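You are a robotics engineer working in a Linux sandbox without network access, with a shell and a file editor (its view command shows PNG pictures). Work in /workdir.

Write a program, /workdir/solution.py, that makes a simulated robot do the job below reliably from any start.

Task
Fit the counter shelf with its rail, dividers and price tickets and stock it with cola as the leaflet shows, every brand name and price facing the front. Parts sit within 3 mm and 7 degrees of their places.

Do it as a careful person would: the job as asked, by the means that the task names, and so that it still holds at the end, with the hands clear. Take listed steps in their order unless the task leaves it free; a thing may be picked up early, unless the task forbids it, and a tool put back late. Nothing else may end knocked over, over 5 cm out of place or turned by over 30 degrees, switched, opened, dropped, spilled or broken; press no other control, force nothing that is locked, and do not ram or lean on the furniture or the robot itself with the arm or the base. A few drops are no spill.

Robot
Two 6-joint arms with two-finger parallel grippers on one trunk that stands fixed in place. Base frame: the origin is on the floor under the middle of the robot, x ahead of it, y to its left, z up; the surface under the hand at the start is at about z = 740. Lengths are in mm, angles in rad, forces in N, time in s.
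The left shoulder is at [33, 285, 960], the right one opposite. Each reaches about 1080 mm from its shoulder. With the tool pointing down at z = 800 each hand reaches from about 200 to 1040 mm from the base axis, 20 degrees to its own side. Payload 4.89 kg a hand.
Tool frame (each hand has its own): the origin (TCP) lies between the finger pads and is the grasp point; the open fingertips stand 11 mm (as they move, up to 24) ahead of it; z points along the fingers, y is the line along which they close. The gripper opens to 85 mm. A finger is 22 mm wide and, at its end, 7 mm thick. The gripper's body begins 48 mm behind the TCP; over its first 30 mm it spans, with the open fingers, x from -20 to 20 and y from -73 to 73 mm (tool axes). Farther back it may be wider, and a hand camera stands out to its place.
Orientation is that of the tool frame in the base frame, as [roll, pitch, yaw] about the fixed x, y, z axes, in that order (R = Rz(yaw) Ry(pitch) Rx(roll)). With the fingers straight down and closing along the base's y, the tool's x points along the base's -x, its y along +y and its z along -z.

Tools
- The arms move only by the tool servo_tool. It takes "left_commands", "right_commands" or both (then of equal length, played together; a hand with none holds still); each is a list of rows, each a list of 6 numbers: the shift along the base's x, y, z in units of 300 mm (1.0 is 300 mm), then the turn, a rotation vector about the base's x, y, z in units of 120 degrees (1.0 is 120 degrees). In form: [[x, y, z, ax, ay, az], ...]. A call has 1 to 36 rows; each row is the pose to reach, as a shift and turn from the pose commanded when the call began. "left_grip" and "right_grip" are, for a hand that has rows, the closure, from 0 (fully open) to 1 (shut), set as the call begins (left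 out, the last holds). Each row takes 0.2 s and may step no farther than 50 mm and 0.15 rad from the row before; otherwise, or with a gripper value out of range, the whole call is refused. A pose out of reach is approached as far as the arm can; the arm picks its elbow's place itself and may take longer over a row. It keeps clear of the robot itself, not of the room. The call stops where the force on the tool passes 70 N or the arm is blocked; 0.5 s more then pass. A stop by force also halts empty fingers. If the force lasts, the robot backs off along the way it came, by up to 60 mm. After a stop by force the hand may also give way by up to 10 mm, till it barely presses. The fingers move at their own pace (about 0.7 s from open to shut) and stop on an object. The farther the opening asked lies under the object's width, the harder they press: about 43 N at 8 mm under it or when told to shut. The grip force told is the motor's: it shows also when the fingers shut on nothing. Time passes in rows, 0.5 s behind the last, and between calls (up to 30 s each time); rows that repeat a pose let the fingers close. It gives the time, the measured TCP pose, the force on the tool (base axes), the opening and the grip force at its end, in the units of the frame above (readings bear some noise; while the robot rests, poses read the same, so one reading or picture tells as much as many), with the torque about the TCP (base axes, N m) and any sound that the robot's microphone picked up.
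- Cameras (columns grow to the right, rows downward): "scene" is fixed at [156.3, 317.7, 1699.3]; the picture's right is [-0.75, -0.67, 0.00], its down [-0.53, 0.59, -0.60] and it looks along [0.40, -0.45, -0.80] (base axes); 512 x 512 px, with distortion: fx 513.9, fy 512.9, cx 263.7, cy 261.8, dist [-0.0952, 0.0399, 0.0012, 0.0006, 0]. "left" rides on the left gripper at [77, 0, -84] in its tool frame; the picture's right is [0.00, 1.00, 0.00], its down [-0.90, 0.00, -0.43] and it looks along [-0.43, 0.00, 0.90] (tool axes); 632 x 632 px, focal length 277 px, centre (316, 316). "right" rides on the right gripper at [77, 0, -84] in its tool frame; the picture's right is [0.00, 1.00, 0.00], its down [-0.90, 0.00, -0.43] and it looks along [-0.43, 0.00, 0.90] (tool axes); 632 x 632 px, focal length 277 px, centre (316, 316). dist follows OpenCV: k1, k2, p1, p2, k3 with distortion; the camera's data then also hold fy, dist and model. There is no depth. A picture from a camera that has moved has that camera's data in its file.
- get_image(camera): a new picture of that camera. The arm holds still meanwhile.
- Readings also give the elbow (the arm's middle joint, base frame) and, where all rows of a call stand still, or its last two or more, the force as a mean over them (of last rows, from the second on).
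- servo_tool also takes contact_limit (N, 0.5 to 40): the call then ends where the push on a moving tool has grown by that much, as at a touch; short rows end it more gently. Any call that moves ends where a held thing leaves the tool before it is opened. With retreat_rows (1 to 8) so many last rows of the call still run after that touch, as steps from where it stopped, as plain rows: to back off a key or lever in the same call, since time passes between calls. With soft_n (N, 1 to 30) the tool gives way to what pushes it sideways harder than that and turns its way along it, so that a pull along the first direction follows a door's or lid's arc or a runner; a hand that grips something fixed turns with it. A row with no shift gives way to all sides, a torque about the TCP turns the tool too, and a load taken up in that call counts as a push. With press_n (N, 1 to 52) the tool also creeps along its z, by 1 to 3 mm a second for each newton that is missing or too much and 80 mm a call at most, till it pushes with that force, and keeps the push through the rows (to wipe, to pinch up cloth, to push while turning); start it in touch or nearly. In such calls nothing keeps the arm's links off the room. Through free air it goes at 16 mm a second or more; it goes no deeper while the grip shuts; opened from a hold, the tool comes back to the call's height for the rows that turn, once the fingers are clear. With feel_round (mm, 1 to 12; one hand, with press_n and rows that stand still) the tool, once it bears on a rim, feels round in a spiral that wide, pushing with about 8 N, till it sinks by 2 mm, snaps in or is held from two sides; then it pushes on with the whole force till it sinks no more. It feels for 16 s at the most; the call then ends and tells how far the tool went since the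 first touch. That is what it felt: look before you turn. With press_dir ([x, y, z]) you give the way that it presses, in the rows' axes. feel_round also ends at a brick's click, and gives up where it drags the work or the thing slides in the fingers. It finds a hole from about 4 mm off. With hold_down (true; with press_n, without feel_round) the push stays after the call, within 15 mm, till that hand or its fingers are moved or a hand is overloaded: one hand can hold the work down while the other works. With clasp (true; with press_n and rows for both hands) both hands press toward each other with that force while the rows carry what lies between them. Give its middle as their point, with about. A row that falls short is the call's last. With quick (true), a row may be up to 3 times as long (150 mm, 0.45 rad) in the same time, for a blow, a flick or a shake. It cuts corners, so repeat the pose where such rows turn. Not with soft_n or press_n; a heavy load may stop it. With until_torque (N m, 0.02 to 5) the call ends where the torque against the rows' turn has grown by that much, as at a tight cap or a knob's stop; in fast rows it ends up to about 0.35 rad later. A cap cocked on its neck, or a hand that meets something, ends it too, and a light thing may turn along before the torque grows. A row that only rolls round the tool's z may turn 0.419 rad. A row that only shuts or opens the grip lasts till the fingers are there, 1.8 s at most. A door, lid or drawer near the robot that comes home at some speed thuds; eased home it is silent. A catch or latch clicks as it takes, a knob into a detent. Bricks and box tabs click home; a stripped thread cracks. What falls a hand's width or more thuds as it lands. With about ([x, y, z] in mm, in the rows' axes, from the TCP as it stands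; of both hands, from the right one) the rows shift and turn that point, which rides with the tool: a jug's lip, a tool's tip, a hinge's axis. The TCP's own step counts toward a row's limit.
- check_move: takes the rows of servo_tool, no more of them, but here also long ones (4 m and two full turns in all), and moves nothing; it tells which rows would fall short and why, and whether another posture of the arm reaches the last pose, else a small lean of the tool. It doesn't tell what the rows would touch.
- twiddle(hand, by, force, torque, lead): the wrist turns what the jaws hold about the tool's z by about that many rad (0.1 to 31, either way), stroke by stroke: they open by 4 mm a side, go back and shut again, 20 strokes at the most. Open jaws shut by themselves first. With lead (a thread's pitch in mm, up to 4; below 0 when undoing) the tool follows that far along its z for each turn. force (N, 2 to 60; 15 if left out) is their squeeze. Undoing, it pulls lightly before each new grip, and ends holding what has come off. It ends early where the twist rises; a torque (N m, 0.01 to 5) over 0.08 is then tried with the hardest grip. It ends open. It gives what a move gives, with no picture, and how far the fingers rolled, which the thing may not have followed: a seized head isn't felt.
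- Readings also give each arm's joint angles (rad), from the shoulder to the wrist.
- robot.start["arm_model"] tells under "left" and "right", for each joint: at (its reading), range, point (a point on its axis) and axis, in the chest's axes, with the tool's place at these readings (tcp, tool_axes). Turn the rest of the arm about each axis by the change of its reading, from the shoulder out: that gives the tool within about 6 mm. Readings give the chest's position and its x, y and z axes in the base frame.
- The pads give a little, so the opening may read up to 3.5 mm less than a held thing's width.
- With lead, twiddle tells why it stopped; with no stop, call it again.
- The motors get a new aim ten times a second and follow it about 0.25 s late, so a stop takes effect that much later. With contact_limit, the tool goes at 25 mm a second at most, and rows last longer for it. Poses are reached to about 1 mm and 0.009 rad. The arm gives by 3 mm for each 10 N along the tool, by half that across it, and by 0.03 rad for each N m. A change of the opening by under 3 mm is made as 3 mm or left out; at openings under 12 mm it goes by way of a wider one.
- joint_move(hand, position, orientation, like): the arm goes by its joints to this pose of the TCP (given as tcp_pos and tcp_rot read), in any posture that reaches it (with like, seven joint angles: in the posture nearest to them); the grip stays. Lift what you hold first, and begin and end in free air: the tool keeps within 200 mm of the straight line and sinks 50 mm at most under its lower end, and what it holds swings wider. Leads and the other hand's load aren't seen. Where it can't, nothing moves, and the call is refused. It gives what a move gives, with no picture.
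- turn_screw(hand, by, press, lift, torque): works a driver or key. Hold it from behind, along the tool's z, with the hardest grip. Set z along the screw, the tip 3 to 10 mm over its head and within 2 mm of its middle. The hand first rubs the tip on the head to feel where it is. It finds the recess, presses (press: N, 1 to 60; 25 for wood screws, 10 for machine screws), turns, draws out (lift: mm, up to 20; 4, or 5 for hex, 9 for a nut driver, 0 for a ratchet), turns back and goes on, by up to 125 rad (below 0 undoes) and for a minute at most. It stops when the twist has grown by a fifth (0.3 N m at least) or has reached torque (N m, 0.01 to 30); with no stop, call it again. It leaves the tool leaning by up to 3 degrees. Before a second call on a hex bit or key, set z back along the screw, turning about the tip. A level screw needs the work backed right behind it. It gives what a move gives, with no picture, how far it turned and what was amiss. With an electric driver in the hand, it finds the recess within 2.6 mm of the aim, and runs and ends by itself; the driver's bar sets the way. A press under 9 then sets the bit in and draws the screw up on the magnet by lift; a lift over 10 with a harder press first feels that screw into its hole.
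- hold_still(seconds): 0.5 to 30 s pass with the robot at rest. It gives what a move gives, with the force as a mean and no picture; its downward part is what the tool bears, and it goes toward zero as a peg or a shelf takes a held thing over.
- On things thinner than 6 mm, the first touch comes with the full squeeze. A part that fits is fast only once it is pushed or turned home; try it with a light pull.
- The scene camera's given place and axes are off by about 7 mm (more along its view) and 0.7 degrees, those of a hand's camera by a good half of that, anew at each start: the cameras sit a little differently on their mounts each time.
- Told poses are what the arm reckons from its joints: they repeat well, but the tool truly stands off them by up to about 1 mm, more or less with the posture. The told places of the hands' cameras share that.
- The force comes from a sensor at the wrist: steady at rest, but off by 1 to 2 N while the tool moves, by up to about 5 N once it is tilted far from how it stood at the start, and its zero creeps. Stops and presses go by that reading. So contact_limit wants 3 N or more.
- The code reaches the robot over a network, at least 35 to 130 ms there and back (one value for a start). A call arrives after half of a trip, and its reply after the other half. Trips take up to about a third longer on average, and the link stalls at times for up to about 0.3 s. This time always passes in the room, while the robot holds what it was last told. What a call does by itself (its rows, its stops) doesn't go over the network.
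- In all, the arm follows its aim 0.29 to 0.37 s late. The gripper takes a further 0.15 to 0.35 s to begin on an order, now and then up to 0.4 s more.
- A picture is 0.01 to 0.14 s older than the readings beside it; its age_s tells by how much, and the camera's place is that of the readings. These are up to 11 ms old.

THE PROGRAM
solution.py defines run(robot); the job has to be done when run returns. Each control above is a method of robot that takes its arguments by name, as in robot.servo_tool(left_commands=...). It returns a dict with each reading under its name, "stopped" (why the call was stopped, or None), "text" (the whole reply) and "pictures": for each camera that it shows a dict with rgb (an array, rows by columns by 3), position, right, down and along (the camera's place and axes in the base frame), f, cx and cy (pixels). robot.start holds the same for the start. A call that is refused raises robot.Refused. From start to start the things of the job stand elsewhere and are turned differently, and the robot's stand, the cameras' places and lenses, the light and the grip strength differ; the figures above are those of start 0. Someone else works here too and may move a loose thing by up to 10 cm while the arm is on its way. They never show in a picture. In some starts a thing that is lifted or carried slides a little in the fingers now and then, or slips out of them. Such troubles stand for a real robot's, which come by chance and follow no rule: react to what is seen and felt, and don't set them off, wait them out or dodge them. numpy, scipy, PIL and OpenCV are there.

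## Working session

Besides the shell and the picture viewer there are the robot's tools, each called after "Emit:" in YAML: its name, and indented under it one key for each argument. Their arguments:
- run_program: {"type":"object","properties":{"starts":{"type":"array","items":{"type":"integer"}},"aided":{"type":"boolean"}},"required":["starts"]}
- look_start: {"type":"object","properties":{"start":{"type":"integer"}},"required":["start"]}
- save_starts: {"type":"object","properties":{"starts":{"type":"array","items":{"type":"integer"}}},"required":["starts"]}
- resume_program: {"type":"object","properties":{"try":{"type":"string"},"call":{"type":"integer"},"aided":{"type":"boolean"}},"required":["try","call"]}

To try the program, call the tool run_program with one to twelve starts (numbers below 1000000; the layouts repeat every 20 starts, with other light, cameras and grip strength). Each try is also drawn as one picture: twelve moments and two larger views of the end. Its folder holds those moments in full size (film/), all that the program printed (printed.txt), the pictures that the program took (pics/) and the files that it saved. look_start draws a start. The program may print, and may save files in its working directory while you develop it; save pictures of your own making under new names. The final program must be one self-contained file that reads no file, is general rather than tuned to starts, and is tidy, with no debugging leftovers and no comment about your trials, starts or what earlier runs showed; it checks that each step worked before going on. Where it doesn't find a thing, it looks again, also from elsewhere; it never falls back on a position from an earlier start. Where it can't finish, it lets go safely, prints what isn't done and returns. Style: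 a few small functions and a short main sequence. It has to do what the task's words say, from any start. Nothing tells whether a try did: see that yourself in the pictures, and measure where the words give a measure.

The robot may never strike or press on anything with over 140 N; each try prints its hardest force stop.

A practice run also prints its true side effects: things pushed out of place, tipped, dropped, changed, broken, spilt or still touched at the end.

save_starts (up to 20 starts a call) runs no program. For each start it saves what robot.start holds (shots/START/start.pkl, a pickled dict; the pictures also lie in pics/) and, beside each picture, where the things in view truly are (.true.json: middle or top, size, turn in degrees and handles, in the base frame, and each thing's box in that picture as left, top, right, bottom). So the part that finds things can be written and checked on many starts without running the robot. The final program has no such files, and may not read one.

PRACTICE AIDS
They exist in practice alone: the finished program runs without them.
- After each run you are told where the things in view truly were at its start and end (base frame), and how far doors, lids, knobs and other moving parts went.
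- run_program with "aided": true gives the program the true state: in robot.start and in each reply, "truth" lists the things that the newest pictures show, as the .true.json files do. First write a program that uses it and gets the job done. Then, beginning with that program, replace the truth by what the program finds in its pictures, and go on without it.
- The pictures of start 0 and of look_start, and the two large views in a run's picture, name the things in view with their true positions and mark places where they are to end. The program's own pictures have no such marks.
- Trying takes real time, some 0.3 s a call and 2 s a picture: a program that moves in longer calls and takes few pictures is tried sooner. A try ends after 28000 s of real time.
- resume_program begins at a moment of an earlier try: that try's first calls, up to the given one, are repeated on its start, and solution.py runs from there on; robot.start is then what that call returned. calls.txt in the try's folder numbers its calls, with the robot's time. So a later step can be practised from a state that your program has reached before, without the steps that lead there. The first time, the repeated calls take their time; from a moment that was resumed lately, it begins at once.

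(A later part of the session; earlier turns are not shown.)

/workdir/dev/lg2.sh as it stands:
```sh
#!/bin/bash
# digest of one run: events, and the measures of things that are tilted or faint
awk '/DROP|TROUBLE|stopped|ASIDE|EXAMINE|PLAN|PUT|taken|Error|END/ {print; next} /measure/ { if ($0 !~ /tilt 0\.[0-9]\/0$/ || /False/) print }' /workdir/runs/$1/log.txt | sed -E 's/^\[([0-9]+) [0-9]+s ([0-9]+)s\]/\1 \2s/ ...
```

Emit:
run_program:
  starts: [21,23,25,26,29,30,31,32,33,34,35,36]
  aided: true

```text
start 21: the program ran to its end; ended at 1421 s after 677 calls; force stops 0; side effects: none; picture: runs/020_start21/film.png
truly, at the start (base frame, mm): front rail middle [376.0, 28.0, 770.0], turned -92.0 degrees; shelf divider middle [344.0, 122.0, 778.0], turned -92.0 degrees; shelf divider middle [337.0, -62.0, 778.0], turned -92.0 degrees; shelf divider middle [308.0, 131.0, 778.0], turned -92.0 degrees; yellow price ticket middle [299.0, -109.0, 773.0], turned -92.0 degrees; green price ticket middle [302.0, -14.0, 773.0], turned -92.0 degrees; small cola bottle middle [682.0, 313.0, 838.0], turned 76.0 degrees; small cola bottle middle [694.0, 151.0, 838.0], turned 142.0 degrees; small cola bottle middle [602.0, 386.0, 838.0], turned 4.0 degrees; small cola bottle middle [519.0, 263.0, 838.0], turned -75.0 degrees; slim cola can middle [614.0, -279.0, 807.0], turned 41.0 degrees; slim cola can middle [639.0, -394.0, 807.0], turned 44.0 degrees; slim cola can middle [340.0, -280.0, 807.0], turned 17.0 degrees; slim cola can middle [485.0, -419.0, 807.0], turned -102.0 degrees; counter shelf middle [527.0, 0.0, 790.0], turned -90.0 degrees; leaflet middle [885.0, -5.0, 873.0], turned -86.0 degrees
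truly, at the end (base frame, mm): front rail middle [482.0, 1.0, 792.0], turned -90.0 degrees; shelf divider middle [548.0, 86.0, 800.0], turned 0.0 degrees; shelf divider middle [548.0, 0.0, 800.0], turned -180.0 degrees; shelf divider middle [548.0, -86.0, 800.0], turned 0.0 degrees; yellow price ticket middle [448.0, 86.0, 771.0], turned -90.0 degrees; green price ticket middle [448.0, -86.0, 771.0], turned -90.0 degrees; small cola bottle middle [516.0, 44.0, 868.0], turned -86.0 degrees; small cola bottle middle [577.0, 44.0, 868.0], turned -87.0 degrees; small cola bottle middle [517.0, 131.0, 868.0], turned -88.0 degrees; small cola bottle middle [577.0, 130.0, 868.0], turned -90.0 degrees; slim cola can middle [576.0, -43.0, 837.0], turned -91.0 degrees; slim cola can middle [576.0, -129.0, 837.0], turned -89.0 degrees; slim cola can middle [516.0, -43.0, 837.0], turned -89.0 degrees; slim cola can middle [517.0, -129.0, 837.0], turned -89.0 degrees
Looking again: the bottle is not where it was put.
Looking again: the bottle is not where it was put.
Looking again: the bottle is not where it was put.
The shelf is fitted and stocked.

start 23: the program ran to its end; ended at 1245 s after 590 calls; force stops 0; side effects: none; picture: runs/020_start23/film.png
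truly, at the start (base frame, mm): front rail middle [539.0, -160.0, 770.0], turned -86.0 degrees; shelf divider middle [497.0, -70.0, 778.0], turned -86.0 degrees; shelf divider middle [510.0, -254.0, 778.0], turned -86.0 degrees; shelf divider middle [460.0, -65.0, 778.0], turned -86.0 degrees; yellow price ticket middle [477.0, -304.0, 773.0], turned -86.0 degrees; green price ticket middle [470.0, -210.0, 773.0], turned -86.0 degrees; small cola bottle middle [874.0, 142.0, 838.0], turned 135.0 degrees; small cola bottle middle [832.0, 240.0, 838.0], turned -39.0 degrees; small cola bottle middle [846.0, 364.0, 838.0], turned -3.0 degrees; small cola bottle middle [565.0, 388.0, 838.0], turned 89.0 degrees; slim cola can middle [523.0, -402.0, 807.0], turned 136.0 degrees; slim cola can middle [777.0, -476.0, 807.0], turned 162.0 degrees; slim cola can middle [842.0, -252.0, 807.0], turned -122.0 degrees; slim cola can middle [730.0, -291.0, 807.0], turned -109.0 degrees; slotted block middle [503.0, -162.0, 750.0], turned -86.0 degrees; counter shelf middle [677.0, -50.0, 790.0], turned -90.0 degrees
truly, at the end (base frame, mm): front rail middle [632.0, -49.0, 792.0], turned -90.0 degrees; shelf divider middle [698.0, 36.0, 800.0], turned -180.0 degrees; shelf divider middle [698.0, -136.0, 800.0], turned 180.0 degrees; shelf divider middle [698.0, -50.0, 800.0], turned 0.0 degrees; yellow price ticket middle [598.0, 36.0, 771.0], turned -90.0 degrees; green price ticket middle [598.0, -136.0, 771.0], turned -90.0 degrees; small cola bottle middle [728.0, -7.0, 868.0], turned -89.0 degrees; small cola bottle middle [729.0, 79.0, 868.0], turned -89.0 degrees; small cola bottle middle [669.0, 79.0, 868.0], turned -90.0 degrees; small cola bottle middle [669.0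, -7.0, 868.0], turned -86.0 degrees; slim cola can middle [667.0, -92.0, 837.0], turned -88.0 degrees; slim cola can middle [666.0, -178.0, 837.0], turned -90.0 degrees; slim cola can middle [727.0, -92.0, 837.0], turned -90.0 degrees; slim cola can middle [727.0, -179.0, 837.0], turned -91.0 degrees
Looking again: the can slipped out.
Looking again: the yellow ticket slipped out.
The shelf is fitted and stocked.

start 25: the program ran to its end; ended at 1330 s after 619 calls; force stops 0; side effects: none; picture: runs/020_start25/film.png
truly, at the start (base frame, mm): front rail middle [398.0, 6.0, 770.0], turned -88.0 degrees; shelf divider middle [358.0, 97.0, 778.0], turned -88.0 degrees; shelf divider middle [366.0, -87.0, 778.0], turned -88.0 degrees; shelf divider middle [322.0, 103.0, 778.0], turned -88.0 degrees; yellow price ticket middle [332.0, -136.0, 773.0], turned -88.0 degrees; green price ticket middle [328.0, -42.0, 773.0], turned -88.0 degrees; small cola bottle middle [716.0, -71.0, 838.0], turned 115.0 degrees; small cola bottle middle [516.0, 279.0, 838.0], turned 109.0 degrees; small cola bottle middle [710.0, 42.0, 838.0], turned -44.0 degrees; small cola bottle middle [411.0, 344.0, 838.0], turned 43.0 degrees; slim cola can middle [681.0, -521.0, 807.0], turned 87.0 degrees; slim cola can middle [597.0, -314.0, 807.0], turned 88.0 degrees; slim cola can middle [330.0, -248.0, 807.0], turned -129.0 degrees; slim cola can middle [476.0, -426.0, 807.0], turned -25.0 degrees; counter shelf middle [527.0, -50.0, 790.0], turned -90.0 degrees; leaflet middle [879.0, -83.0, 873.0], turned -88.0 degrees
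truly, at the end (base frame, mm): front rail middle [482.0, -49.0, 792.0], turned -90.0 degrees; shelf divider middle [548.0, 36.0, 800.0], turned 0.0 degrees; shelf divider middle [548.0, -50.0, 800.0], turned 180.0 degrees; shelf divider middle [548.0, -136.0, 800.0], turned -180.0 degrees; yellow price ticket middle [448.0, 36.0, 771.0], turned -90.0 degrees; green price ticket middle [448.0, -136.0, 771.0], turned -90.0 degrees; small cola bottle middle [577.0, 79.0, 868.0], turned -90.0 degrees; small cola bottle middle [518.0, -5.0, 868.0], turned -88.0 degrees; small cola bottle middle [578.0, -7.0, 868.0], turned -88.0 degrees; small cola bottle middle [518.0, 80.0, 868.0], turned -91.0 degrees; slim cola can middle [517.0, -179.0, 837.0], turned -89.0 degrees; slim cola can middle [576.0, -93.0, 837.0], turned -91.0 degrees; slim cola can middle [577.0, -180.0, 837.0], turned -91.0 degrees; slim cola can middle [517.0, -93.0, 837.0], turned -91.0 degrees
Looking again: the bottle is not where it was put.
Looking again: the bottle is not where it was put.
The shelf is fitted and stocked.

start 26: the program ran to its end; ended at 1004 s after 472 calls; force stops 0; side effects: none; picture: runs/020_start26/film.png
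truly, at the start (base frame, mm): front rail middle [588.0, -49.0, 770.0], turned -83.0 degrees; shelf divider middle [540.0, 38.0, 778.0], turned -83.0 degrees; shelf divider middle [564.0, -145.0, 778.0], turned -83.0 degrees; shelf divider middle [503.0, 41.0, 778.0], turned -83.0 degrees; yellow price ticket middle [534.0, -197.0, 773.0], turned -83.0 degrees; green price ticket middle [522.0, -103.0, 773.0], turned -83.0 degrees; small cola bottle middle [885.0, 408.0, 838.0], turned -138.0 degrees; small cola bottle middle [729.0, 251.0, 838.0], turned -155.0 degrees; small cola bottle middle [880.0, 260.0, 838.0], turned 119.0 degrees; small cola bottle middle [655.0, 344.0, 838.0], turned 129.0 degrees; slim cola can middle [771.0, -246.0, 807.0], turned -6.0 degrees; slim cola can middle [602.0, -314.0, 807.0], turned -112.0 degrees; slim cola can middle [809.0, -373.0, 807.0], turned 103.0 degrees; slim cola can middle [655.0, -426.0, 807.0], turned 75.0 degrees; slotted block middle [552.0, -53.0, 750.0], turned -83.0 degrees; counter shelf middle [727.0, 0.0, 790.0], turned -90.0 degrees
truly, at the end (base frame, mm): front rail middle [682.0, 1.0, 792.0], turned -90.0 degrees; shelf divider middle [748.0, 86.0, 800.0], turned 0.0 degrees; shelf divider middle [748.0, 0.0, 800.0], turned 180.0 degrees; shelf divider middle [747.0, -86.0, 800.0], turned 180.0 degrees; yellow price ticket middle [648.0, 86.0, 771.0], turned -90.0 degrees; green price ticket middle [648.0, -86.0, 771.0], turned -90.0 degrees; small cola bottle middle [718.0, 131.0, 868.0], turned -87.0 degrees; small cola bottle middle [778.0, 44.0, 868.0], turned -88.0 degrees; small cola bottle middle [777.0, 130.0, 868.0], turned -86.0 degrees; small cola bottle middle [718.0, 43.0,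 868.0], turned -88.0 degrees; slim cola can middle [777.0, -43.0, 837.0], turned -91.0 degrees; slim cola can middle [718.0, -43.0, 837.0], turned -88.0 degrees; slim cola can middle [778.0, -129.0, 837.0], turned -90.0 degrees; slim cola can middle [718.0, -130.0, 837.0], turned -90.0 degrees
The shelf is fitted and stocked.

start 29: the program ran to its end; ended at 1558 s after 726 calls; force stops 0; side effects: none; picture: runs/020_start29/film.png
truly, at the start (base frame, mm): front rail middle [469.0, -103.0, 770.0], turned -91.0 degrees; shelf divider middle [434.0, -10.0, 778.0], turned -91.0 degrees; shelf divider middle [432.0, -194.0, 778.0], turned -91.0 degrees; shelf divider middle [398.0, -2.0, 778.0], turned -91.0 degrees; yellow price ticket middle [395.0, -242.0, 773.0], turned -91.0 degrees; green price ticket middle [396.0, -147.0, 773.0], turned -91.0 degrees; small cola bottle middle [800.0, 129.0, 838.0], turned 71.0 degrees; small cola bottle middle [421.0, 134.0, 838.0], turned 21.0 degrees; small cola bottle middle [501.0, 254.0, 838.0], turned 93.0 degrees; small cola bottle middle [770.0, 44.0, 838.0], turned 89.0 degrees; slim cola can middle [675.0, -340.0, 807.0], turned -171.0 degrees; slim cola can middle [861.0, -337.0, 807.0], turned 108.0 degrees; slim cola can middle [772.0, -277.0, 807.0], turned -21.0 degrees; slim cola can middle [672.0, -520.0, 807.0], turned -69.0 degrees; slotted block middle [433.0, -102.0, 750.0], turned -91.0 degrees; counter shelf middle [627.0, -100.0, 790.0], turned -90.0 degrees
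truly, at the end (base frame, mm): front rail middle [582.0, -99.0, 792.0], turned -90.0 degrees; shelf divider middle [648.0, -14.0, 800.0], turned 0.0 degrees; shelf divider middle [648.0, -100.0, 800.0], turned 180.0 degrees; shelf divider middle [648.0, -186.0, 800.0], turned 180.0 degrees; yellow price ticket middle [548.0, -14.0, 771.0], turned -90.0 degrees; green price ticket middle [548.0, -186.0, 771.0], turned -90.0 degrees; small cola bottle middle [677.0, 29.0, 868.0], turned -90.0 degrees; small cola bottle middle [618.0, -57.0, 868.0], turned -90.0 degrees; small cola bottle middle [617.0, 27.0, 868.0], turned -92.0 degrees; small cola bottle middle [676.0, -57.0, 868.0], turned -90.0 degrees; slim cola can middle [677.0, -230.0, 837.0], turned -91.0 degrees; slim cola can middle [618.0, -144.0, 837.0], turned -90.0 degrees; slim cola can middle [677.0, -143.0, 837.0], turned -89.0 degrees; slim cola can middle [619.0, -231.0, 837.0], turned -91.0 degrees
Looking again: the bottle slipped out.
Looking again: the can slipped out.
Looking again: the bottle is not where it was put.
Looking again: the bottle is not where it was put.
The shelf is fitted and stocked.

start 30: the program ran to its end; ended at 1000 s after 472 calls; force stops 0; side effects: none; picture: runs/020_start30/film.png
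truly, at the start (base frame, mm): front rail middle [514.0, -15.0, 770.0], turned -91.0 degrees; shelf divider middle [479.0, 78.0, 778.0], turned -91.0 degrees; shelf divider middle [476.0, -106.0, 778.0], turned -91.0 degrees; shelf divider middle [444.0, 86.0, 778.0], turned -91.0 degrees; yellow price ticket middle [440.0, -154.0, 773.0], turned -91.0 degrees; green price ticket middle [441.0, -59.0, 773.0], turned -91.0 degrees; small cola bottle middle [838.0, 195.0, 838.0], turned -36.0 degrees; small cola bottle middle [892.0, 325.0, 838.0], turned 173.0 degrees; small cola bottle middle [441.0, 255.0, 838.0], turned 15.0 degrees; small cola bottle middle [566.0, 340.0, 838.0], turned 67.0 degrees; slim cola can middle [719.0, -490.0, 807.0], turned 129.0 degrees; slim cola can middle [575.0, -318.0, 807.0], turned 174.0 degrees; slim cola can middle [488.0, -317.0, 807.0], turned -138.0 degrees; slim cola can middle [722.0, -261.0, 807.0], turned 160.0 degrees; counter shelf middle [677.0, 0.0, 790.0], turned -90.0 degrees; slotted block middle [478.0, -14.0, 750.0], turned -91.0 degrees
truly, at the end (base frame, mm): front rail middle [632.0, 1.0, 792.0], turned -90.0 degrees; shelf divider middle [698.0, 86.0, 800.0], turned 180.0 degrees; shelf divider middle [698.0, 0.0, 800.0], turned -180.0 degrees; shelf divider middle [698.0, -86.0, 800.0], turned 0.0 degrees; yellow price ticket middle [598.0, 86.0, 771.0], turned -89.0 degrees; green price ticket middle [598.0, -86.0, 771.0], turned -90.0 degrees; small cola bottle middle [727.0, 42.0, 868.0], turned -88.0 degrees; small cola bottle middle [728.0, 130.0, 868.0], turned -89.0 degrees; small cola bottle middle [668.0, 43.0, 868.0], turned -90.0 degrees; small cola bottle middle [668.0, 129.0, 868.0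], turned -88.0 degrees; slim cola can middle [666.0, -129.0, 837.0], turned -88.0 degrees; slim cola can middle [727.0, -129.0, 837.0], turned -89.0 degrees; slim cola can middle [667.0, -42.0, 837.0], turned -90.0 degrees; slim cola can middle [726.0, -43.0, 837.0], turned -89.0 degrees
The shelf is fitted and stocked.

start 31: the program ran to its end; ended at 1017 s after 473 calls; force stops 0; side effects: none; picture: runs/020_start31/film.png
truly, at the start (base frame, mm): front rail middle [546.0, -51.0, 770.0], turned -91.0 degrees; shelf divider middle [512.0, 41.0, 778.0], turned -91.0 degrees; shelf divider middle [508.0, -143.0, 778.0], turned -91.0 degrees; shelf divider middle [476.0, 50.0, 778.0], turned -91.0 degrees; yellow price ticket middle [472.0, -190.0, 773.0], turned -91.0 degrees; green price ticket middle [473.0, -95.0, 773.0], turned -91.0 degrees; small cola bottle middle [662.0, 260.0, 838.0], turned -57.0 degrees; small cola bottle middle [860.0, 446.0, 838.0], turned 124.0 degrees; small cola bottle middle [842.0, 76.0, 838.0], turned -92.0 degrees; small cola bottle middle [806.0, 256.0, 838.0], turned -109.0 degrees; slim cola can middle [537.0, -336.0, 807.0], turned -70.0 degrees; slim cola can middle [783.0, -424.0, 807.0], turned 135.0 degrees; slim cola can middle [709.0, -344.0, 807.0], turned 89.0 degrees; slim cola can middle [786.0, -239.0, 807.0], turned 21.0 degrees; slotted block middle [510.0, -51.0, 750.0], turned -91.0 degrees; counter shelf middle [677.0, 0.0, 790.0], turned -90.0 degrees
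truly, at the end (base frame, mm): front rail middle [632.0, 1.0, 792.0], turned -90.0 degrees; shelf divider middle [698.0, 86.0, 800.0], turned 0.0 degrees; shelf divider middle [698.0, -86.0, 800.0], turned 180.0 degrees; shelf divider middle [698.0, 0.0, 800.0], turned 180.0 degrees; yellow price ticket middle [598.0, 86.0, 771.0], turned -90.0 degrees; green price ticket middle [598.0, -86.0, 771.0], turned -90.0 degrees; small cola bottle middle [727.0, 127.0, 868.0], turned -89.0 degrees; small cola bottle middle [667.0, 128.0, 868.0], turned -91.0 degrees; small cola bottle middle [727.0, 42.0, 868.0], turned -89.0 degrees; small cola bottle middle [667.0, 42.0, 868.0], turned -91.0 degrees; slim cola can middle [667.0, -43.0, 837.0], turned -91.0 degrees; slim cola can middle [668.0, -129.0, 837.0], turned -90.0 degrees; slim cola can middle [727.0, -129.0, 837.0], turned -90.0 degrees; slim cola can middle [727.0, -43.0, 837.0], turned -91.0 degrees
The shelf is fitted and stocked.

start 32: the program ran to its end; ended at 1450 s after 656 calls; force stops 0; side effects: none; picture: runs/020_start32/film.png
truly, at the start (base frame, mm): front rail middle [436.0, -54.0, 770.0], turned -83.0 degrees; shelf divider middle [388.0, 33.0, 778.0], turned -83.0 degrees; shelf divider middle [412.0, -149.0, 778.0], turned -83.0 degrees; shelf divider middle [352.0, 36.0, 778.0], turned -83.0 degrees; yellow price ticket middle [382.0, -202.0, 773.0], turned -83.0 degrees; green price ticket middle [370.0, -107.0, 773.0], turned -83.0 degrees; small cola bottle middle [739.0, 268.0, 838.0], turned 89.0 degrees; small cola bottle middle [574.0, 355.0, 838.0], turned -156.0 degrees; small cola bottle middle [529.0, 241.0, 838.0], turned 25.0 degrees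; small cola bottle middle [365.0, 281.0, 838.0], turned 113.0 degrees; slim cola can middle [430.0, -347.0, 807.0], turned 51.0 degrees; slim cola can middle [558.0, -363.0, 807.0], turned 86.0 degrees; slim cola can middle [537.0, -280.0, 807.0], turned 74.0 degrees; slim cola can middle [694.0, -329.0, 807.0], turned -55.0 degrees; leaflet middle [932.0, -111.0, 873.0], turned -85.0 degrees; counter shelf middle [577.0, 0.0, 790.0], turned -90.0 degrees
truly, at the end (base frame, mm): front rail middle [532.0, 1.0, 792.0], turned -90.0 degrees; shelf divider middle [599.0, 86.0, 800.0], turned 180.0 degrees; shelf divider middle [599.0, 0.0, 800.0], turned 180.0 degrees; shelf divider middle [598.0, -86.0, 800.0], turned -180.0 degrees; yellow price ticket middle [498.0, 86.0, 771.0], turned -90.0 degrees; green price ticket middle [498.0, -86.0, 771.0], turned -90.0 degrees; small cola bottle middle [627.0, 130.0, 868.0], turned -89.0 degrees; small cola bottle middle [567.0, 43.0, 868.0], turned -91.0 degrees; small cola bottle middle [628.0, 44.0, 868.0], turned -86.0 degrees; small cola bottle middle [568.0, 130.0, 868.0], turned -85.0 degrees; slim cola can middle [567.0, -130.0, 837.0], turned -91.0 degrees; slim cola can middle [567.0, -44.0, 837.0], turned -92.0 degrees; slim cola can middle [627.0, -44.0, 837.0], turned -92.0 degrees; slim cola can middle [628.0, -130.0, 837.0], turned -90.0 degrees
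Looking again: the divider slipped out.
Looking again: a divider has moved.
Looking again: the bottle is not where it was put.
The shelf is fitted and stocked.

start 33: the program ran to its end; ended at 1109 s after 545 calls; force stops 0; side effects: none; picture: runs/020_start33/film.png
truly, at the start (base frame, mm): front rail middle [436.0, -5.0, 770.0], turned -93.0 degrees; shelf divider middle [404.0, 89.0, 778.0], turned -93.0 degrees; shelf divider middle [395.0, -95.0, 778.0], turned -93.0 degrees; shelf divider middle [369.0, 98.0, 778.0], turned -93.0 degrees; yellow price ticket middle [357.0, -141.0, 773.0], turned -93.0 degrees; green price ticket middle [362.0, -46.0, 773.0], turned -93.0 degrees; small cola bottle middle [732.0, 185.0, 838.0], turned 57.0 degrees; small cola bottle middle [640.0, 385.0, 838.0], turned 102.0 degrees; small cola bottle middle [427.0, 269.0, 838.0], turned 4.0 degrees; small cola bottle middle [553.0, 420.0, 838.0], turned 89.0 degrees; slim cola can middle [722.0, -294.0, 807.0], turned 41.0 degrees; slim cola can middle [410.0, -343.0, 807.0], turned -7.0 degrees; slim cola can middle [592.0, -269.0, 807.0], turned -155.0 degrees; slim cola can middle [412.0, -235.0, 807.0], turned -73.0 degrees; counter shelf middle [577.0, 0.0, 790.0], turned -90.0 degrees; leaflet middle [919.0, -49.0, 873.0], turned -96.0 degrees
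truly, at the end (base frame, mm): front rail middle [532.0, 1.0, 792.0], turned -90.0 degrees; shelf divider middle [598.0, 86.0, 800.0], turned 0.0 degrees; shelf divider middle [598.0, 1.0, 800.0], turned -180.0 degrees; shelf divider middle [598.0, -85.0, 800.0], turned 180.0 degrees; yellow price ticket middle [498.0, 87.0, 771.0], turned -90.0 degrees; green price ticket middle [498.0, -85.0, 771.0], turned -91.0 degrees; small cola bottle middle [628.0, 43.0, 868.0], turned -89.0 degrees; small cola bottle middle [568.0, 43.0, 868.0], turned -89.0 degrees; small cola bottle middle [628.0, 129.0, 868.0], turned -90.0 degrees; small cola bottle middle [568.0, 130.0, 868.0], turned -89.0 degrees; slim cola can middle [626.0, -128.0, 837.0], turned -87.0 degrees; slim cola can middle [567.0, -129.0, 837.0], turned -88.0 degrees; slim cola can middle [627.0, -43.0, 837.0], turned -88.0 degrees; slim cola can middle [567.0, -42.0, 837.0], turned -87.0 degrees
Looking again: the bottle is not where it was put.
The shelf is fitted and stocked.

start 34: the program ran to its end; ended at 956 s after 468 calls; force stops 0; side effects: none; picture: runs/020_start34/film.png
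truly, at the start (base frame, mm): front rail middle [419.0, -41.0, 770.0], turned -92.0 degrees; shelf divider middle [386.0, 52.0, 778.0], turned -92.0 degrees; shelf divider middle [381.0, -132.0, 778.0], turned -92.0 degrees; shelf divider middle [351.0, 61.0, 778.0], turned -92.0 degrees; yellow price ticket middle [343.0, -179.0, 773.0], turned -92.0 degrees; green price ticket middle [346.0, -84.0, 773.0], turned -92.0 degrees; small cola bottle middle [648.0, 187.0, 838.0], turned -89.0 degrees; small cola bottle middle [752.0, 40.0, 838.0], turned -120.0 degrees; small cola bottle middle [532.0, 222.0, 838.0], turned -125.0 degrees; small cola bottle middle [663.0, 305.0, 838.0], turned 88.0 degrees; slim cola can middle [466.0, -396.0, 807.0], turned 73.0 degrees; slim cola can middle [629.0, -365.0, 807.0], turned -67.0 degrees; slim cola can middle [448.0, -516.0, 807.0], turned -62.0 degrees; slim cola can middle [774.0, -346.0, 807.0], turned -111.0 degrees; counter shelf middle [577.0, -100.0, 790.0], turned -90.0 degrees; leaflet middle [938.0, -132.0, 873.0], turned -86.0 degrees
truly, at the end (base frame, mm): front rail middle [532.0, -99.0, 792.0], turned -90.0 degrees; shelf divider middle [598.0, -14.0, 800.0], turned 0.0 degrees; shelf divider middle [598.0, -100.0, 800.0], turned -180.0 degrees; shelf divider middle [597.0, -186.0, 800.0], turned -180.0 degrees; yellow price ticket middle [498.0, -14.0, 771.0], turned -90.0 degrees; green price ticket middle [498.0, -186.0, 771.0], turned -90.0 degrees; small cola bottle middle [629.0, 29.0, 868.0], turned -88.0 degrees; small cola bottle middle [628.0, -57.0, 868.0], turned -91.0 degrees; small cola bottle middle [569.0, -58.0, 868.0], turned -90.0 degrees; small cola bottle middle [567.0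, 30.0, 868.0], turned -89.0 degrees; slim cola can middle [568.0, -144.0, 837.0], turned -91.0 degrees; slim cola can middle [627.0, -143.0, 837.0], turned -89.0 degrees; slim cola can middle [567.0, -230.0, 837.0], turned -90.0 degrees; slim cola can middle [628.0, -230.0, 837.0], turned -89.0 degrees
The shelf is fitted and stocked.

start 35: the program ran to its end; ended at 992 s after 468 calls; force stops 0; side effects: none; picture: runs/020_start35/film.png
truly, at the start (base frame, mm): front rail middle [486.0, 94.0, 770.0], turned -82.0 degrees; shelf divider middle [438.0, 180.0, 778.0], turned -82.0 degrees; shelf divider middle [463.0, -2.0, 778.0], turned -82.0 degrees; shelf divider middle [401.0, 183.0, 778.0], turned -82.0 degrees; yellow price ticket middle [434.0, -54.0, 773.0], turned -82.0 degrees; green price ticket middle [421.0, 40.0, 773.0], turned -82.0 degrees; small cola bottle middle [795.0, 134.0, 838.0], turned -90.0 degrees; small cola bottle middle [777.0, 310.0, 838.0], turned 52.0 degrees; small cola bottle middle [659.0, 502.0, 838.0], turned 95.0 degrees; small cola bottle middle [440.0, 421.0, 838.0], turned 81.0 degrees; slim cola can middle [752.0, -188.0, 807.0], turned -17.0 degrees; slim cola can middle [453.0, -352.0, 807.0], turned 178.0 degrees; slim cola can middle [637.0, -195.0, 807.0], turned -82.0 degrees; slim cola can middle [777.0, -78.0, 807.0], turned 51.0 degrees; slotted block middle [451.0, 89.0, 750.0], turned -82.0 degrees; counter shelf middle [627.0, 50.0, 790.0], turned -90.0 degrees
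truly, at the end (base frame, mm): front rail middle [582.0, 51.0, 792.0], turned -90.0 degrees; shelf divider middle [649.0, 136.0, 800.0], turned 0.0 degrees; shelf divider middle [648.0, 50.0, 800.0], turned 0.0 degrees; shelf divider middle [648.0, -36.0, 800.0], turned -180.0 degrees; yellow price ticket middle [548.0, 136.0, 771.0], turned -90.0 degrees; green price ticket middle [548.0, -36.0, 771.0], turned -90.0 degrees; small cola bottle middle [677.0, 92.0, 868.0], turned -87.0 degrees; small cola bottle middle [678.0, 180.0, 868.0], turned -86.0 degrees; small cola bottle middle [617.0, 179.0, 868.0], turned -86.0 degrees; small cola bottle middle [616.0, 93.0, 868.0], turned -85.0 degrees; slim cola can middle [618.0, 8.0, 837.0], turned -89.0 degrees; slim cola can middle [618.0, -78.0, 837.0], turned -89.0 degrees; slim cola can middle [678.0, -79.0, 837.0], turned -90.0 degrees; slim cola can middle [677.0, 6.0, 837.0], turned -91.0 degrees
The shelf is fitted and stocked.

start 36: the program ran to its end; ended at 2034 s after 983 calls; force stops 0; side effects: none; picture: runs/020_start36/film.png
truly, at the start (base frame, mm): front rail middle [594.0, -15.0, 770.0], turned -87.0 degrees; shelf divider middle [554.0, 75.0, 778.0], turned -87.0 degrees; shelf divider middle [563.0, -109.0, 778.0], turned -87.0 degrees; shelf divider middle [517.0, 81.0, 778.0], turned -87.0 degrees; yellow price ticket middle [530.0, -158.0, 773.0], turned -87.0 degrees; green price ticket middle [525.0, -63.0, 773.0], turned -87.0 degrees; small cola bottle middle [583.0, 259.0, 838.0], turned -107.0 degrees; small cola bottle middle [689.0, 242.0, 838.0], turned 58.0 degrees; small cola bottle middle [941.0, 206.0, 838.0], turned 178.0 degrees; small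 cola bottle middle [797.0, 408.0, 838.0], turned 17.0 degrees; slim cola can middle [653.0, -281.0, 807.0], turned -96.0 degrees; slim cola can middle [843.0, -296.0, 807.0], turned -17.0 degrees; slim cola can middle [720.0, -371.0, 807.0], turned 118.0 degrees; slim cola can middle [580.0, -375.0, 807.0], turned 76.0 degrees; slotted block middle [558.0, -17.0, 750.0], turned -87.0 degrees; counter shelf middle [727.0, 0.0, 790.0], turned -90.0 degrees
truly, at the end (base frame, mm): front rail middle [682.0, 1.0, 792.0], turned -90.0 degrees; shelf divider middle [747.0, 86.0, 800.0], turned 180.0 degrees; shelf divider middle [748.0, 0.0, 800.0], turned -180.0 degrees; shelf divider middle [748.0, -86.0, 800.0], turned 0.0 degrees; yellow price ticket middle [648.0, 86.0, 771.0], turned -90.0 degrees; green price ticket middle [648.0, -86.0, 771.0], turned -90.0 degrees; small cola bottle middle [719.0, 43.0, 868.0], turned -90.0 degrees; small cola bottle middle [777.0, 42.0, 868.0], turned -88.0 degrees; small cola bottle middle [778.0, 130.0, 868.0], turned -91.0 degrees; small cola bottle middle [718.0, 129.0, 868.0], turned -86.0 degrees; slim cola can middle [776.0, -128.0, 837.0], turned -90.0 degrees; slim cola can middle [777.0, -42.0, 837.0], turned -89.0 degrees; slim cola can middle [718.0, -42.0, 837.0], turned -89.0 degrees; slim cola can middle [718.0, -128.0, 837.0], turned -91.0 degrees
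Looking again: the bottle is not where it was put.
Looking again: the yellow ticket slipped out.
Looking again: no yellow ticket is where it can be gripped.
Looking again: no yellow ticket is where it can be gripped.
Looking again: no yellow ticket is where it can be gripped.
Looking again: the left arm did not get there (stopped in row 3 (left hand): the held thing left the tool; the commanded pose is now the measured one).
Looking again: the left arm did not get there (stopped in row 2 (left hand): the held thing left the tool; the commanded pose is now the measured one).
The shelf is fitted and stocked.
```

```bash
cd /workdir; for s in 21 25 29 32 33 36; do echo == $s; grep -B4 'TROUBLE the bottle is not' runs/020_start$s/log.txt | grep -E 'measure|line_up' | sed -E 's/^\[([0-9]+) [0-9]+s ([0-9]+)s\]/\1/; s/\[ +/[/g; s/ +/ /g; s/\. / /g; s/\.\]/]/g' | cut -c1-200; done; echo; grep -h 'measure bottle' runs/020_start35/log.txt | sed -E 's/^\[([0-9]+) [0-9]+s ([0-9]+)s\]/\1/; s/\[ +/[/g; s/ +/ /g; s/\. / /g; s/\.\]/]/g' | cut -c1-200
```

```text
== 21
240 line_up [-1.3 1.3 0.1] [0.4 0.1 0 ] -> [-0.2 -0.5 0 ] [0.4 0.1 0 ] 2
246 measure bottle 0.33 [577.3 45.1 868 ] r[0 0 2] [0.32, 0.31, 0.33, 0.32] lead 12 2 ERR [1.3 0.1 0 ] yaw 1.0 tilt 0.0/0
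333 line_up [-1.3 2.8 -0.1] [0.6 0.1 0.1] -> [-0.7 0.2 -0.5] [-0.1 -0.1 0.1] 4
339 measure bottle 0.38 [577.8 131.1 868 ] r[0 0 2] [0.34, 0.35, 0.38, 0.38] lead 11 2 ERR [0.8 0.1 0 ] yaw -0.0 tilt 0.0/0
501 line_up [0.7 0.9 0.1] [0.3 -0.2 -0.1] -> [-0 -0.4 0.1] [-0.1 -0 -0.1] 1
507 measure bottle 0.46 [517.5 131.2 868 ] r[0 0 1] [0.47, 0.46, 0.46, 0.46] lead 10 2 ERR [1.5 0.2 -0 ] yaw -1.0 tilt 0.0/0
== 25
239 line_up [0.6 -0.4 0.4] [0.1 0 -0 ] -> [0.3 -0.3 0.5] [0.1 0 -0 ] 4
245 measure bottle 0.32 [577 -5.1 868 ] r[0 0 4] [0.29, 0.29, 0.32, 0.31] lead 11 2 ERR [1 -0.1 0 ] yaw 1.0 tilt 0.0/0
306 line_up [2.1 -0.3 -0 ] [0.1 -0.4 -0.1] -> [0.1 0 -0.3] [-0.2 0.2 -0 ] 3
312 measure bottle 0.34 [581.2 -7.6 868 ] r[0 -0 -0.1] [0.29, 0.3, 0.32, 0.34] lead 8 2 ERR [0.2 -0.6 -0 ] yaw -0.1 tilt 0.0/0
== 29
460 line_up [0.9 -1.5 0.5] [-0.2 -0.1 -0.1] -> [0.4 -0.1 -0.5] [-0.2 0 -0.1] 2
466 measure bottle 0.37 [616.8 -59.5 868 ] r[0 0 -2] [0.38, 0.34, 0.36, 0.37] lead 9 2 ERR [0.8 0.5 -0 ] yaw 1.0 tilt 0.0/0
554 line_up [-1.8 0.2 0.4] [0.1 0.3 -0.1] -> [0.7 0.3 0.3] [-0.2 -0.2 -0.1] 4
560 measure bottle 0.43 [618.7 26.6 868 ] r[0 -0 -3] [0.42, 0.42, 0.42, 0.43] lead 8 2 ERR [-0.3 -0.4 -0 ] yaw 0.0 tilt 0.0/0
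== 32
455 line_up [0.9 0.4 0.6] [0.2 -0.2 -0.3] -> [-0.9 -0.3 -0.4] [-0.2 -0 -0.3] 4
462 measure bottle 0.37 [569.5 45 868 ] r[0 0 1] [0.35, 0.38, 0.36, 0.37] lead 7 2 ERR [0.5 0 -0 ] yaw -2.0 tilt 0.0/0
== 33
240 line_up [-0.3 2.3 1.1] [0.5 -0.1 0 ] -> [0.6 0.2 -0.1] [-0 -0 0] 1
246 measure bottle 0.26 [627.8 44.7 868 ] r[0 0 5] [0.25, 0.26, 0.26, 0.25] lead 10 2 ERR [-0.2 1.7 0 ] yaw 4.0 tilt 0.0/0
== 36
345 line_up [1.3 1.3 0.1] [0.3 -0.3 -0.2] -> [0 -0.5 -0.1] [-0.1 -0 -0.2] 1
351 measure bottle 0.34 [718.9 44.6 868 ] r[-0 -0 3.1] [0.35, 0.35, 0.31, 0.34] lead 11 2 ERR [0.9 -0.4 -0 ] yaw -0.9 tilt 0.0/0

44 measure bottle 0.54 [659.7 501.9 838 ] r[0 0 -175.8] [0.53, 0.53, 0.53, 0.54] lead 15 14 ERR [0.7 -0.1 0 ] yaw -0.8 tilt 0.0/0
44 measure bottle 0.49 [795.4 133.7 838 ] r[0 0 0.9] [0.5, 0.5, 0.49, 0.49] lead 99 14 ERR [0.4 -0.3 0 ] yaw 0.9 tilt 0.0/0
44 measure bottle 0.49 [777.9 309.5 838 ] r[0 -0 141.2] [0.5, 0.5, 0.49, 0.49] lead 25 14 ERR [0.9 -0.5 0 ] yaw -0.8 tilt 0.0/0
44 measure bottle 0.46 [440.3 420.6 838 ] r[-0 0 170.3] [0.47, 0.48, 0.45, 0.46] lead 18 14 ERR [0.3 -0.4 0 ] yaw -0.7 tilt 0.0/0
228 measure bottle 0.22 [666.1 93.7 947.6] r[0.4 0.1 -2.8] [0.21, 0.22, 0.08, 0.04, 0.26] lead 19 2 ERR [1.1 -0.3 -0.4] yaw -2.8 tilt 0.4/1
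238 measure bottle 0.31 [678.1 91.7 868 ] r[-0 -0 2] [0.31, 0.3, 0.31, 0.31] lead 12 2 ERR [1.1 -0.3 0 ] yaw -1.0 tilt 0.0/0
252 measure bottle 0.27 [666.3 178.6 947.7] r[0.3 -0 -2.8] [0.26, 0.26, 0.27, 0.04, 0.27] lead 12 2 ERR [0.3 -0.4 -0.3] yaw -3.8 tilt 0.3/0
263 measure bottle 0.37 [678.9 178.8 868 ] r[0 0 3.1] [0.34, 0.35, 0.37, 0.37] lead 8 2 ERR [0.9 -1.2 0 ] yaw -0.9 tilt 0.0/0
337 measure bottle 0.29 [605.8 92.1 947.4] r[0.1 -0.1 -4.1] [0.29, 0.28, 0.28, 0.05, 0.3] lead 19 2 ERR [1.8 -0.9 -0.6] yaw -5.1 tilt 0.1/0
348 measure bottle 0.37 [617.1 92.1 868 ] r[-0 -0 3.1] [0.33, 0.37, 0.35, 0.37] lead 11 2 ERR [1.1 -0.9 0 ] yaw -1.9 tilt 0.0/0
363 measure bottle 0.32 [604.8 177.9 947.3] r[-0.2 0.1 -3.9] [0.31, 0.31, 0.32, 0.04, 0.31] lead 12 2 ERR [0.8 -0.1 -0.7] yaw -3.9 tilt 0.2/0
372 measure bottle 0.41 [617.5 178.4 868 ] r[0 0 3.1] [0.43, 0.44, 0.41, 0.4] lead 8 2 ERR [0.5 -0.6 -0 ] yaw -0.9 tilt 0.0/0
466 measure bottle 0.40 [617 178.5 868 ] r[0 -0 3] [0.4, 0.4, 0.39, 0.4] lead 83 14 ERR [-0 -0.5 -0 ] yaw -1.0 tilt 0.0/0
466 measure bottle 0.41 [677.5 92.4 868 ] r[-0 -0 2] [0.43, 0.42, 0.41, 0.4] lead 4 14 ERR [0.5 0.4 -0 ] yaw -1.0 tilt 0.0/0
466 measure bottle 0.47 [678.3 178.9 868 ] r[0 -0 3] [0.47, 0.48, 0.47, 0.47] lead 1 14 ERR [0.3 -1.1 0 ] yaw -1.0 tilt 0.0/0
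466 measure bottle 0.35 [616.5 92.2 868 ] r[-0 -0 5] [0.35, 0.36, 0.35, 0.35] lead 65 14 ERR [0.5 -0.8 -0 ] yaw 0.0 tilt 0.0/0
```

```bash
cd /workdir; dev/lg2.sh 020_start36 190 | tail -52
```

```text
615 1875s PLAN yellow ticket [1244.6 -337.1 742.5] r[0.5 -90 0.5] None
615 1876s PLAN yellow ticket [1244.6 -337.1 742.5] r[0.5 -90 0.5] None
615 1876s PLAN yellow ticket [1244.6 -337.1 742.5] r[0.5 -90 0.5] None
615 1876s PLAN DRAG False [1244.6 -337.1 742.5] r[0.5 -90 0.5]
615 1876s EXAMINE yellow ticket
626 1889s measure yellow ticket 0.25 [1244.5 -340.7 742.5] r[0.2 -90 0.2] [0.28, 0.2, 0.25, 0.24, 0.23] lead 0 3 ERR [665.5 -643.7 0.5] yaw -170.5 tilt 90.0/90
626 1889s PLAN yellow ticket [1244.5 -340.7 742.5] r[0.2 -90 0.2] None
626 1889s PLAN yellow ticket [1244.5 -340.7 742.5] r[0.2 -90 0.2] None
626 1890s PLAN yellow ticket [1244.5 -340.7 742.5] r[0.2 -90 0.2] None
626 1890s PLAN DRAG False [1244.5 -340.7 742.5] r[0.2 -90 0.2]
626 1890s TROUBLE no yellow ticket is where it can be gripped support 0.24
669 1970s measure yellow ticket 0.32 [1245.3 -322.1 742.5] r[-0.3 -90 -0.3] [0.38, 0.19, 0.32, 0.31, 0.28] lead 0 14 ERR [666.3 -625.1 0.5] yaw -171.0 tilt 90.0/90
669 1970s EXAMINE yellow ticket
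680 1995s measure yellow ticket 0.23 [1244.5 -326.6 742.5] r[0.1 -90 0.1] [0.27, 0.06, 0.23, 0.23, 0.22] lead 0 3 ERR [665.5 -629.6 0.5] yaw -162.9 tilt 90.0/90
680 1995s PLAN yellow ticket [1244.5 -326.6 742.5] r[0.1 -90 0.1] None
680 1995s PLAN yellow ticket [1244.5 -326.6 742.5] r[0.1 -90 0.1] None
680 1995s PLAN yellow ticket [1244.5 -326.6 742.5] r[0.1 -90 0.1] None
680 1995s PLAN DRAG False [1244.5 -326.6 742.5] r[0.1 -90 0.1]
680 1995s EXAMINE yellow ticket
691 2009s measure yellow ticket 0.25 [1244.8 -320.8 742.5] r[0.1 -90 0.1] [0.28, 0.09, 0.24, 0.25, 0.22] lead 0 3 ERR [665.8 -623.8 0.5] yaw -156.5 tilt 90.0/90
691 2009s PLAN yellow ticket [1244.8 -320.8 742.5] r[0.1 -90 0.1] None
691 2010s PLAN yellow ticket [1244.8 -320.8 742.5] r[0.1 -90 0.1] None
691 2010s PLAN yellow ticket [1244.8 -320.8 742.5] r[0.1 -90 0.1] None
691 2010s PLAN DRAG False [1244.8 -320.8 742.5] r[0.1 -90 0.1]
691 2010s TROUBLE no yellow ticket is where it can be gripped support 0.23
734 2094s measure yellow ticket 0.26 [1243.8 -298.5 742.5] r[-0.3 -90 -0.3] [0.35, 0.19, 0.22, 0.26, 0.23] lead 0 14 ERR [664.8 -601.5 0.5] yaw -153.1 tilt 90.0/90
734 2100s measure yellow ticket 0.19 [1235.1 -360.1 742.5] r[-43.6 -82.1 -43.6] [0.24, 0.12, 0.17, 0.17, 0.19] lead 0 14 ERR [656.1 -663.1 0.5] yaw -115.9 tilt 90.0/90
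734 2102s measure yellow ticket 0.19 [1220.9 -361.7 750.5] r[-42.8 -82.4 -42.8] [0.17, 0.22, 0.15, 0.14, 0.19] lead 0 14 ERR [641.9 -664.7 8.5] yaw -114.9 tilt 90.0/90
734 2103s measure yellow ticket 0.16 [1187.5 -366 798 ] r[-15.5 119.4 -119.4] [0.08, 0.09, 0.16, 0.1, 0.16] lead 0 14 ERR [608.5 -669 56 ] yaw -135.3 tilt 90.0/90
734 2103s measure yellow ticket False [1225.1 -398.4 765 ] r[-0 -0 -161.3] [0.18, 0.09, 0.14, 0.14, 0.15] 14 ERR [646.1 -701.4 23 ] yaw -131.3 tilt 0.0/90
734 2111s measure yellow ticket 0.68 [579.6 302.7 742.5] r[23.7 87.7 -23.7] [0.79, 0.79, 0.68, 0.68, 0.42] lead 184 14 ERR [0.6 -0.3 0.5] yaw 141.8 tilt 90.0/90
734 2111s EXAMINE yellow ticket
747 2148s measure yellow ticket 0.59 [580.2 301.6 742.5] r[23.7 87.7 -23.7] [0.75, 0.75, 0.59, 0.58] lead 91 3 ERR [1.2 -1.4 0.5] yaw 142.2 tilt 90.0/90
747 2150s PLAN yellow ticket [580.2 301.6 742.5] r[23.7 87.7 -23.7] ('left', 'tilts 30 60', 56.0, '[648 85.5 771 ] r[0 0 -0]')
755 2162s stopped: stopped in row 3 (left hand): the held thing left the tool; the commanded pose is now the measured one
755 2162s TROUBLE the left arm did not get there (stopped in row 3 (left hand): the held thing left the tool; the commanded pose is now the measured one) support 0.87
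801 2246s measure yellow ticket 0.69 [583.4 310.9 742.5] r[22.2 88 -22.2] [0.79, 0.78, 0.69, 0.69] lead 169 14 ERR [0.4 -0.1 0.5] yaw 142.3 tilt 90.0/90
801 2246s EXAMINE yellow ticket
815 2279s measure yellow ticket 0.65 [583.9 309.9 742.5] r[22.1 88 -22.1] [0.77, 0.77, 0.64, 0.65] lead 88 3 ERR [0.9 -1.1 0.5] yaw 143.7 tilt 90.0/90
815 2282s PLAN yellow ticket [583.9 309.9 742.5] r[22.1 88 -22.1] ('left', 'tilts 29 60', 56.0, '[648.1 85.5 771 ] r[0 0 -0]')
823 2293s stopped: stopped in row 2 (left hand): the held thing left the tool; the commanded pose is now the measured one
823 2293s TROUBLE the left arm did not get there (stopped in row 2 (left hand): the held thing left the tool; the commanded pose is now the measured one) support 0.86
869 2375s measure yellow ticket 0.66 [585.8 315 742.5] r[21.8 88.1 -21.8] [0.79, 0.8, 0.66, 0.65] lead 174 14 ERR [0.8 -0 0.5] yaw 144.2 tilt 90.0/90
869 2375s EXAMINE yellow ticket
883 2409s measure yellow ticket 0.59 [586.2 314 742.5] r[21.8 88.1 -21.8] [0.8, 0.79, 0.59, 0.59] lead 73 3 ERR [1.2 -1 0.5] yaw 144.2 tilt 90.0/90
883 2410s PLAN yellow ticket [586.2 314 742.5] r[21.8 88.1 -21.8] ('left', 'tilts 44 45', 56.0, '[648 85.4 771 ] r[0 0 -0]')
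892 2425s taken [585.5 314.1 742.5] r[22 88 -22] 0.66 56.1 ERR [0.5 -0.9 -0.5] yaw 144.0 tilt 90.0/90
910 2458s PUT yellow ticket [0.13]
910 2458s PLAN green ticket [525 -63.7 773 ] r[-0 -0 3] ('right', 'tilts 0 0', 56.0, '[648.4 -86.5 771 ] r[0 0 0]')
919 2474s taken [525.6 -63.6 773 ] r[-0 -0 3.2] 0.81 56.1 ERR [0.6 0.4 0 ] yaw 0.2 tilt 0.0/0
936 2506s PUT green ticket [0.24]
983 2597s END
```

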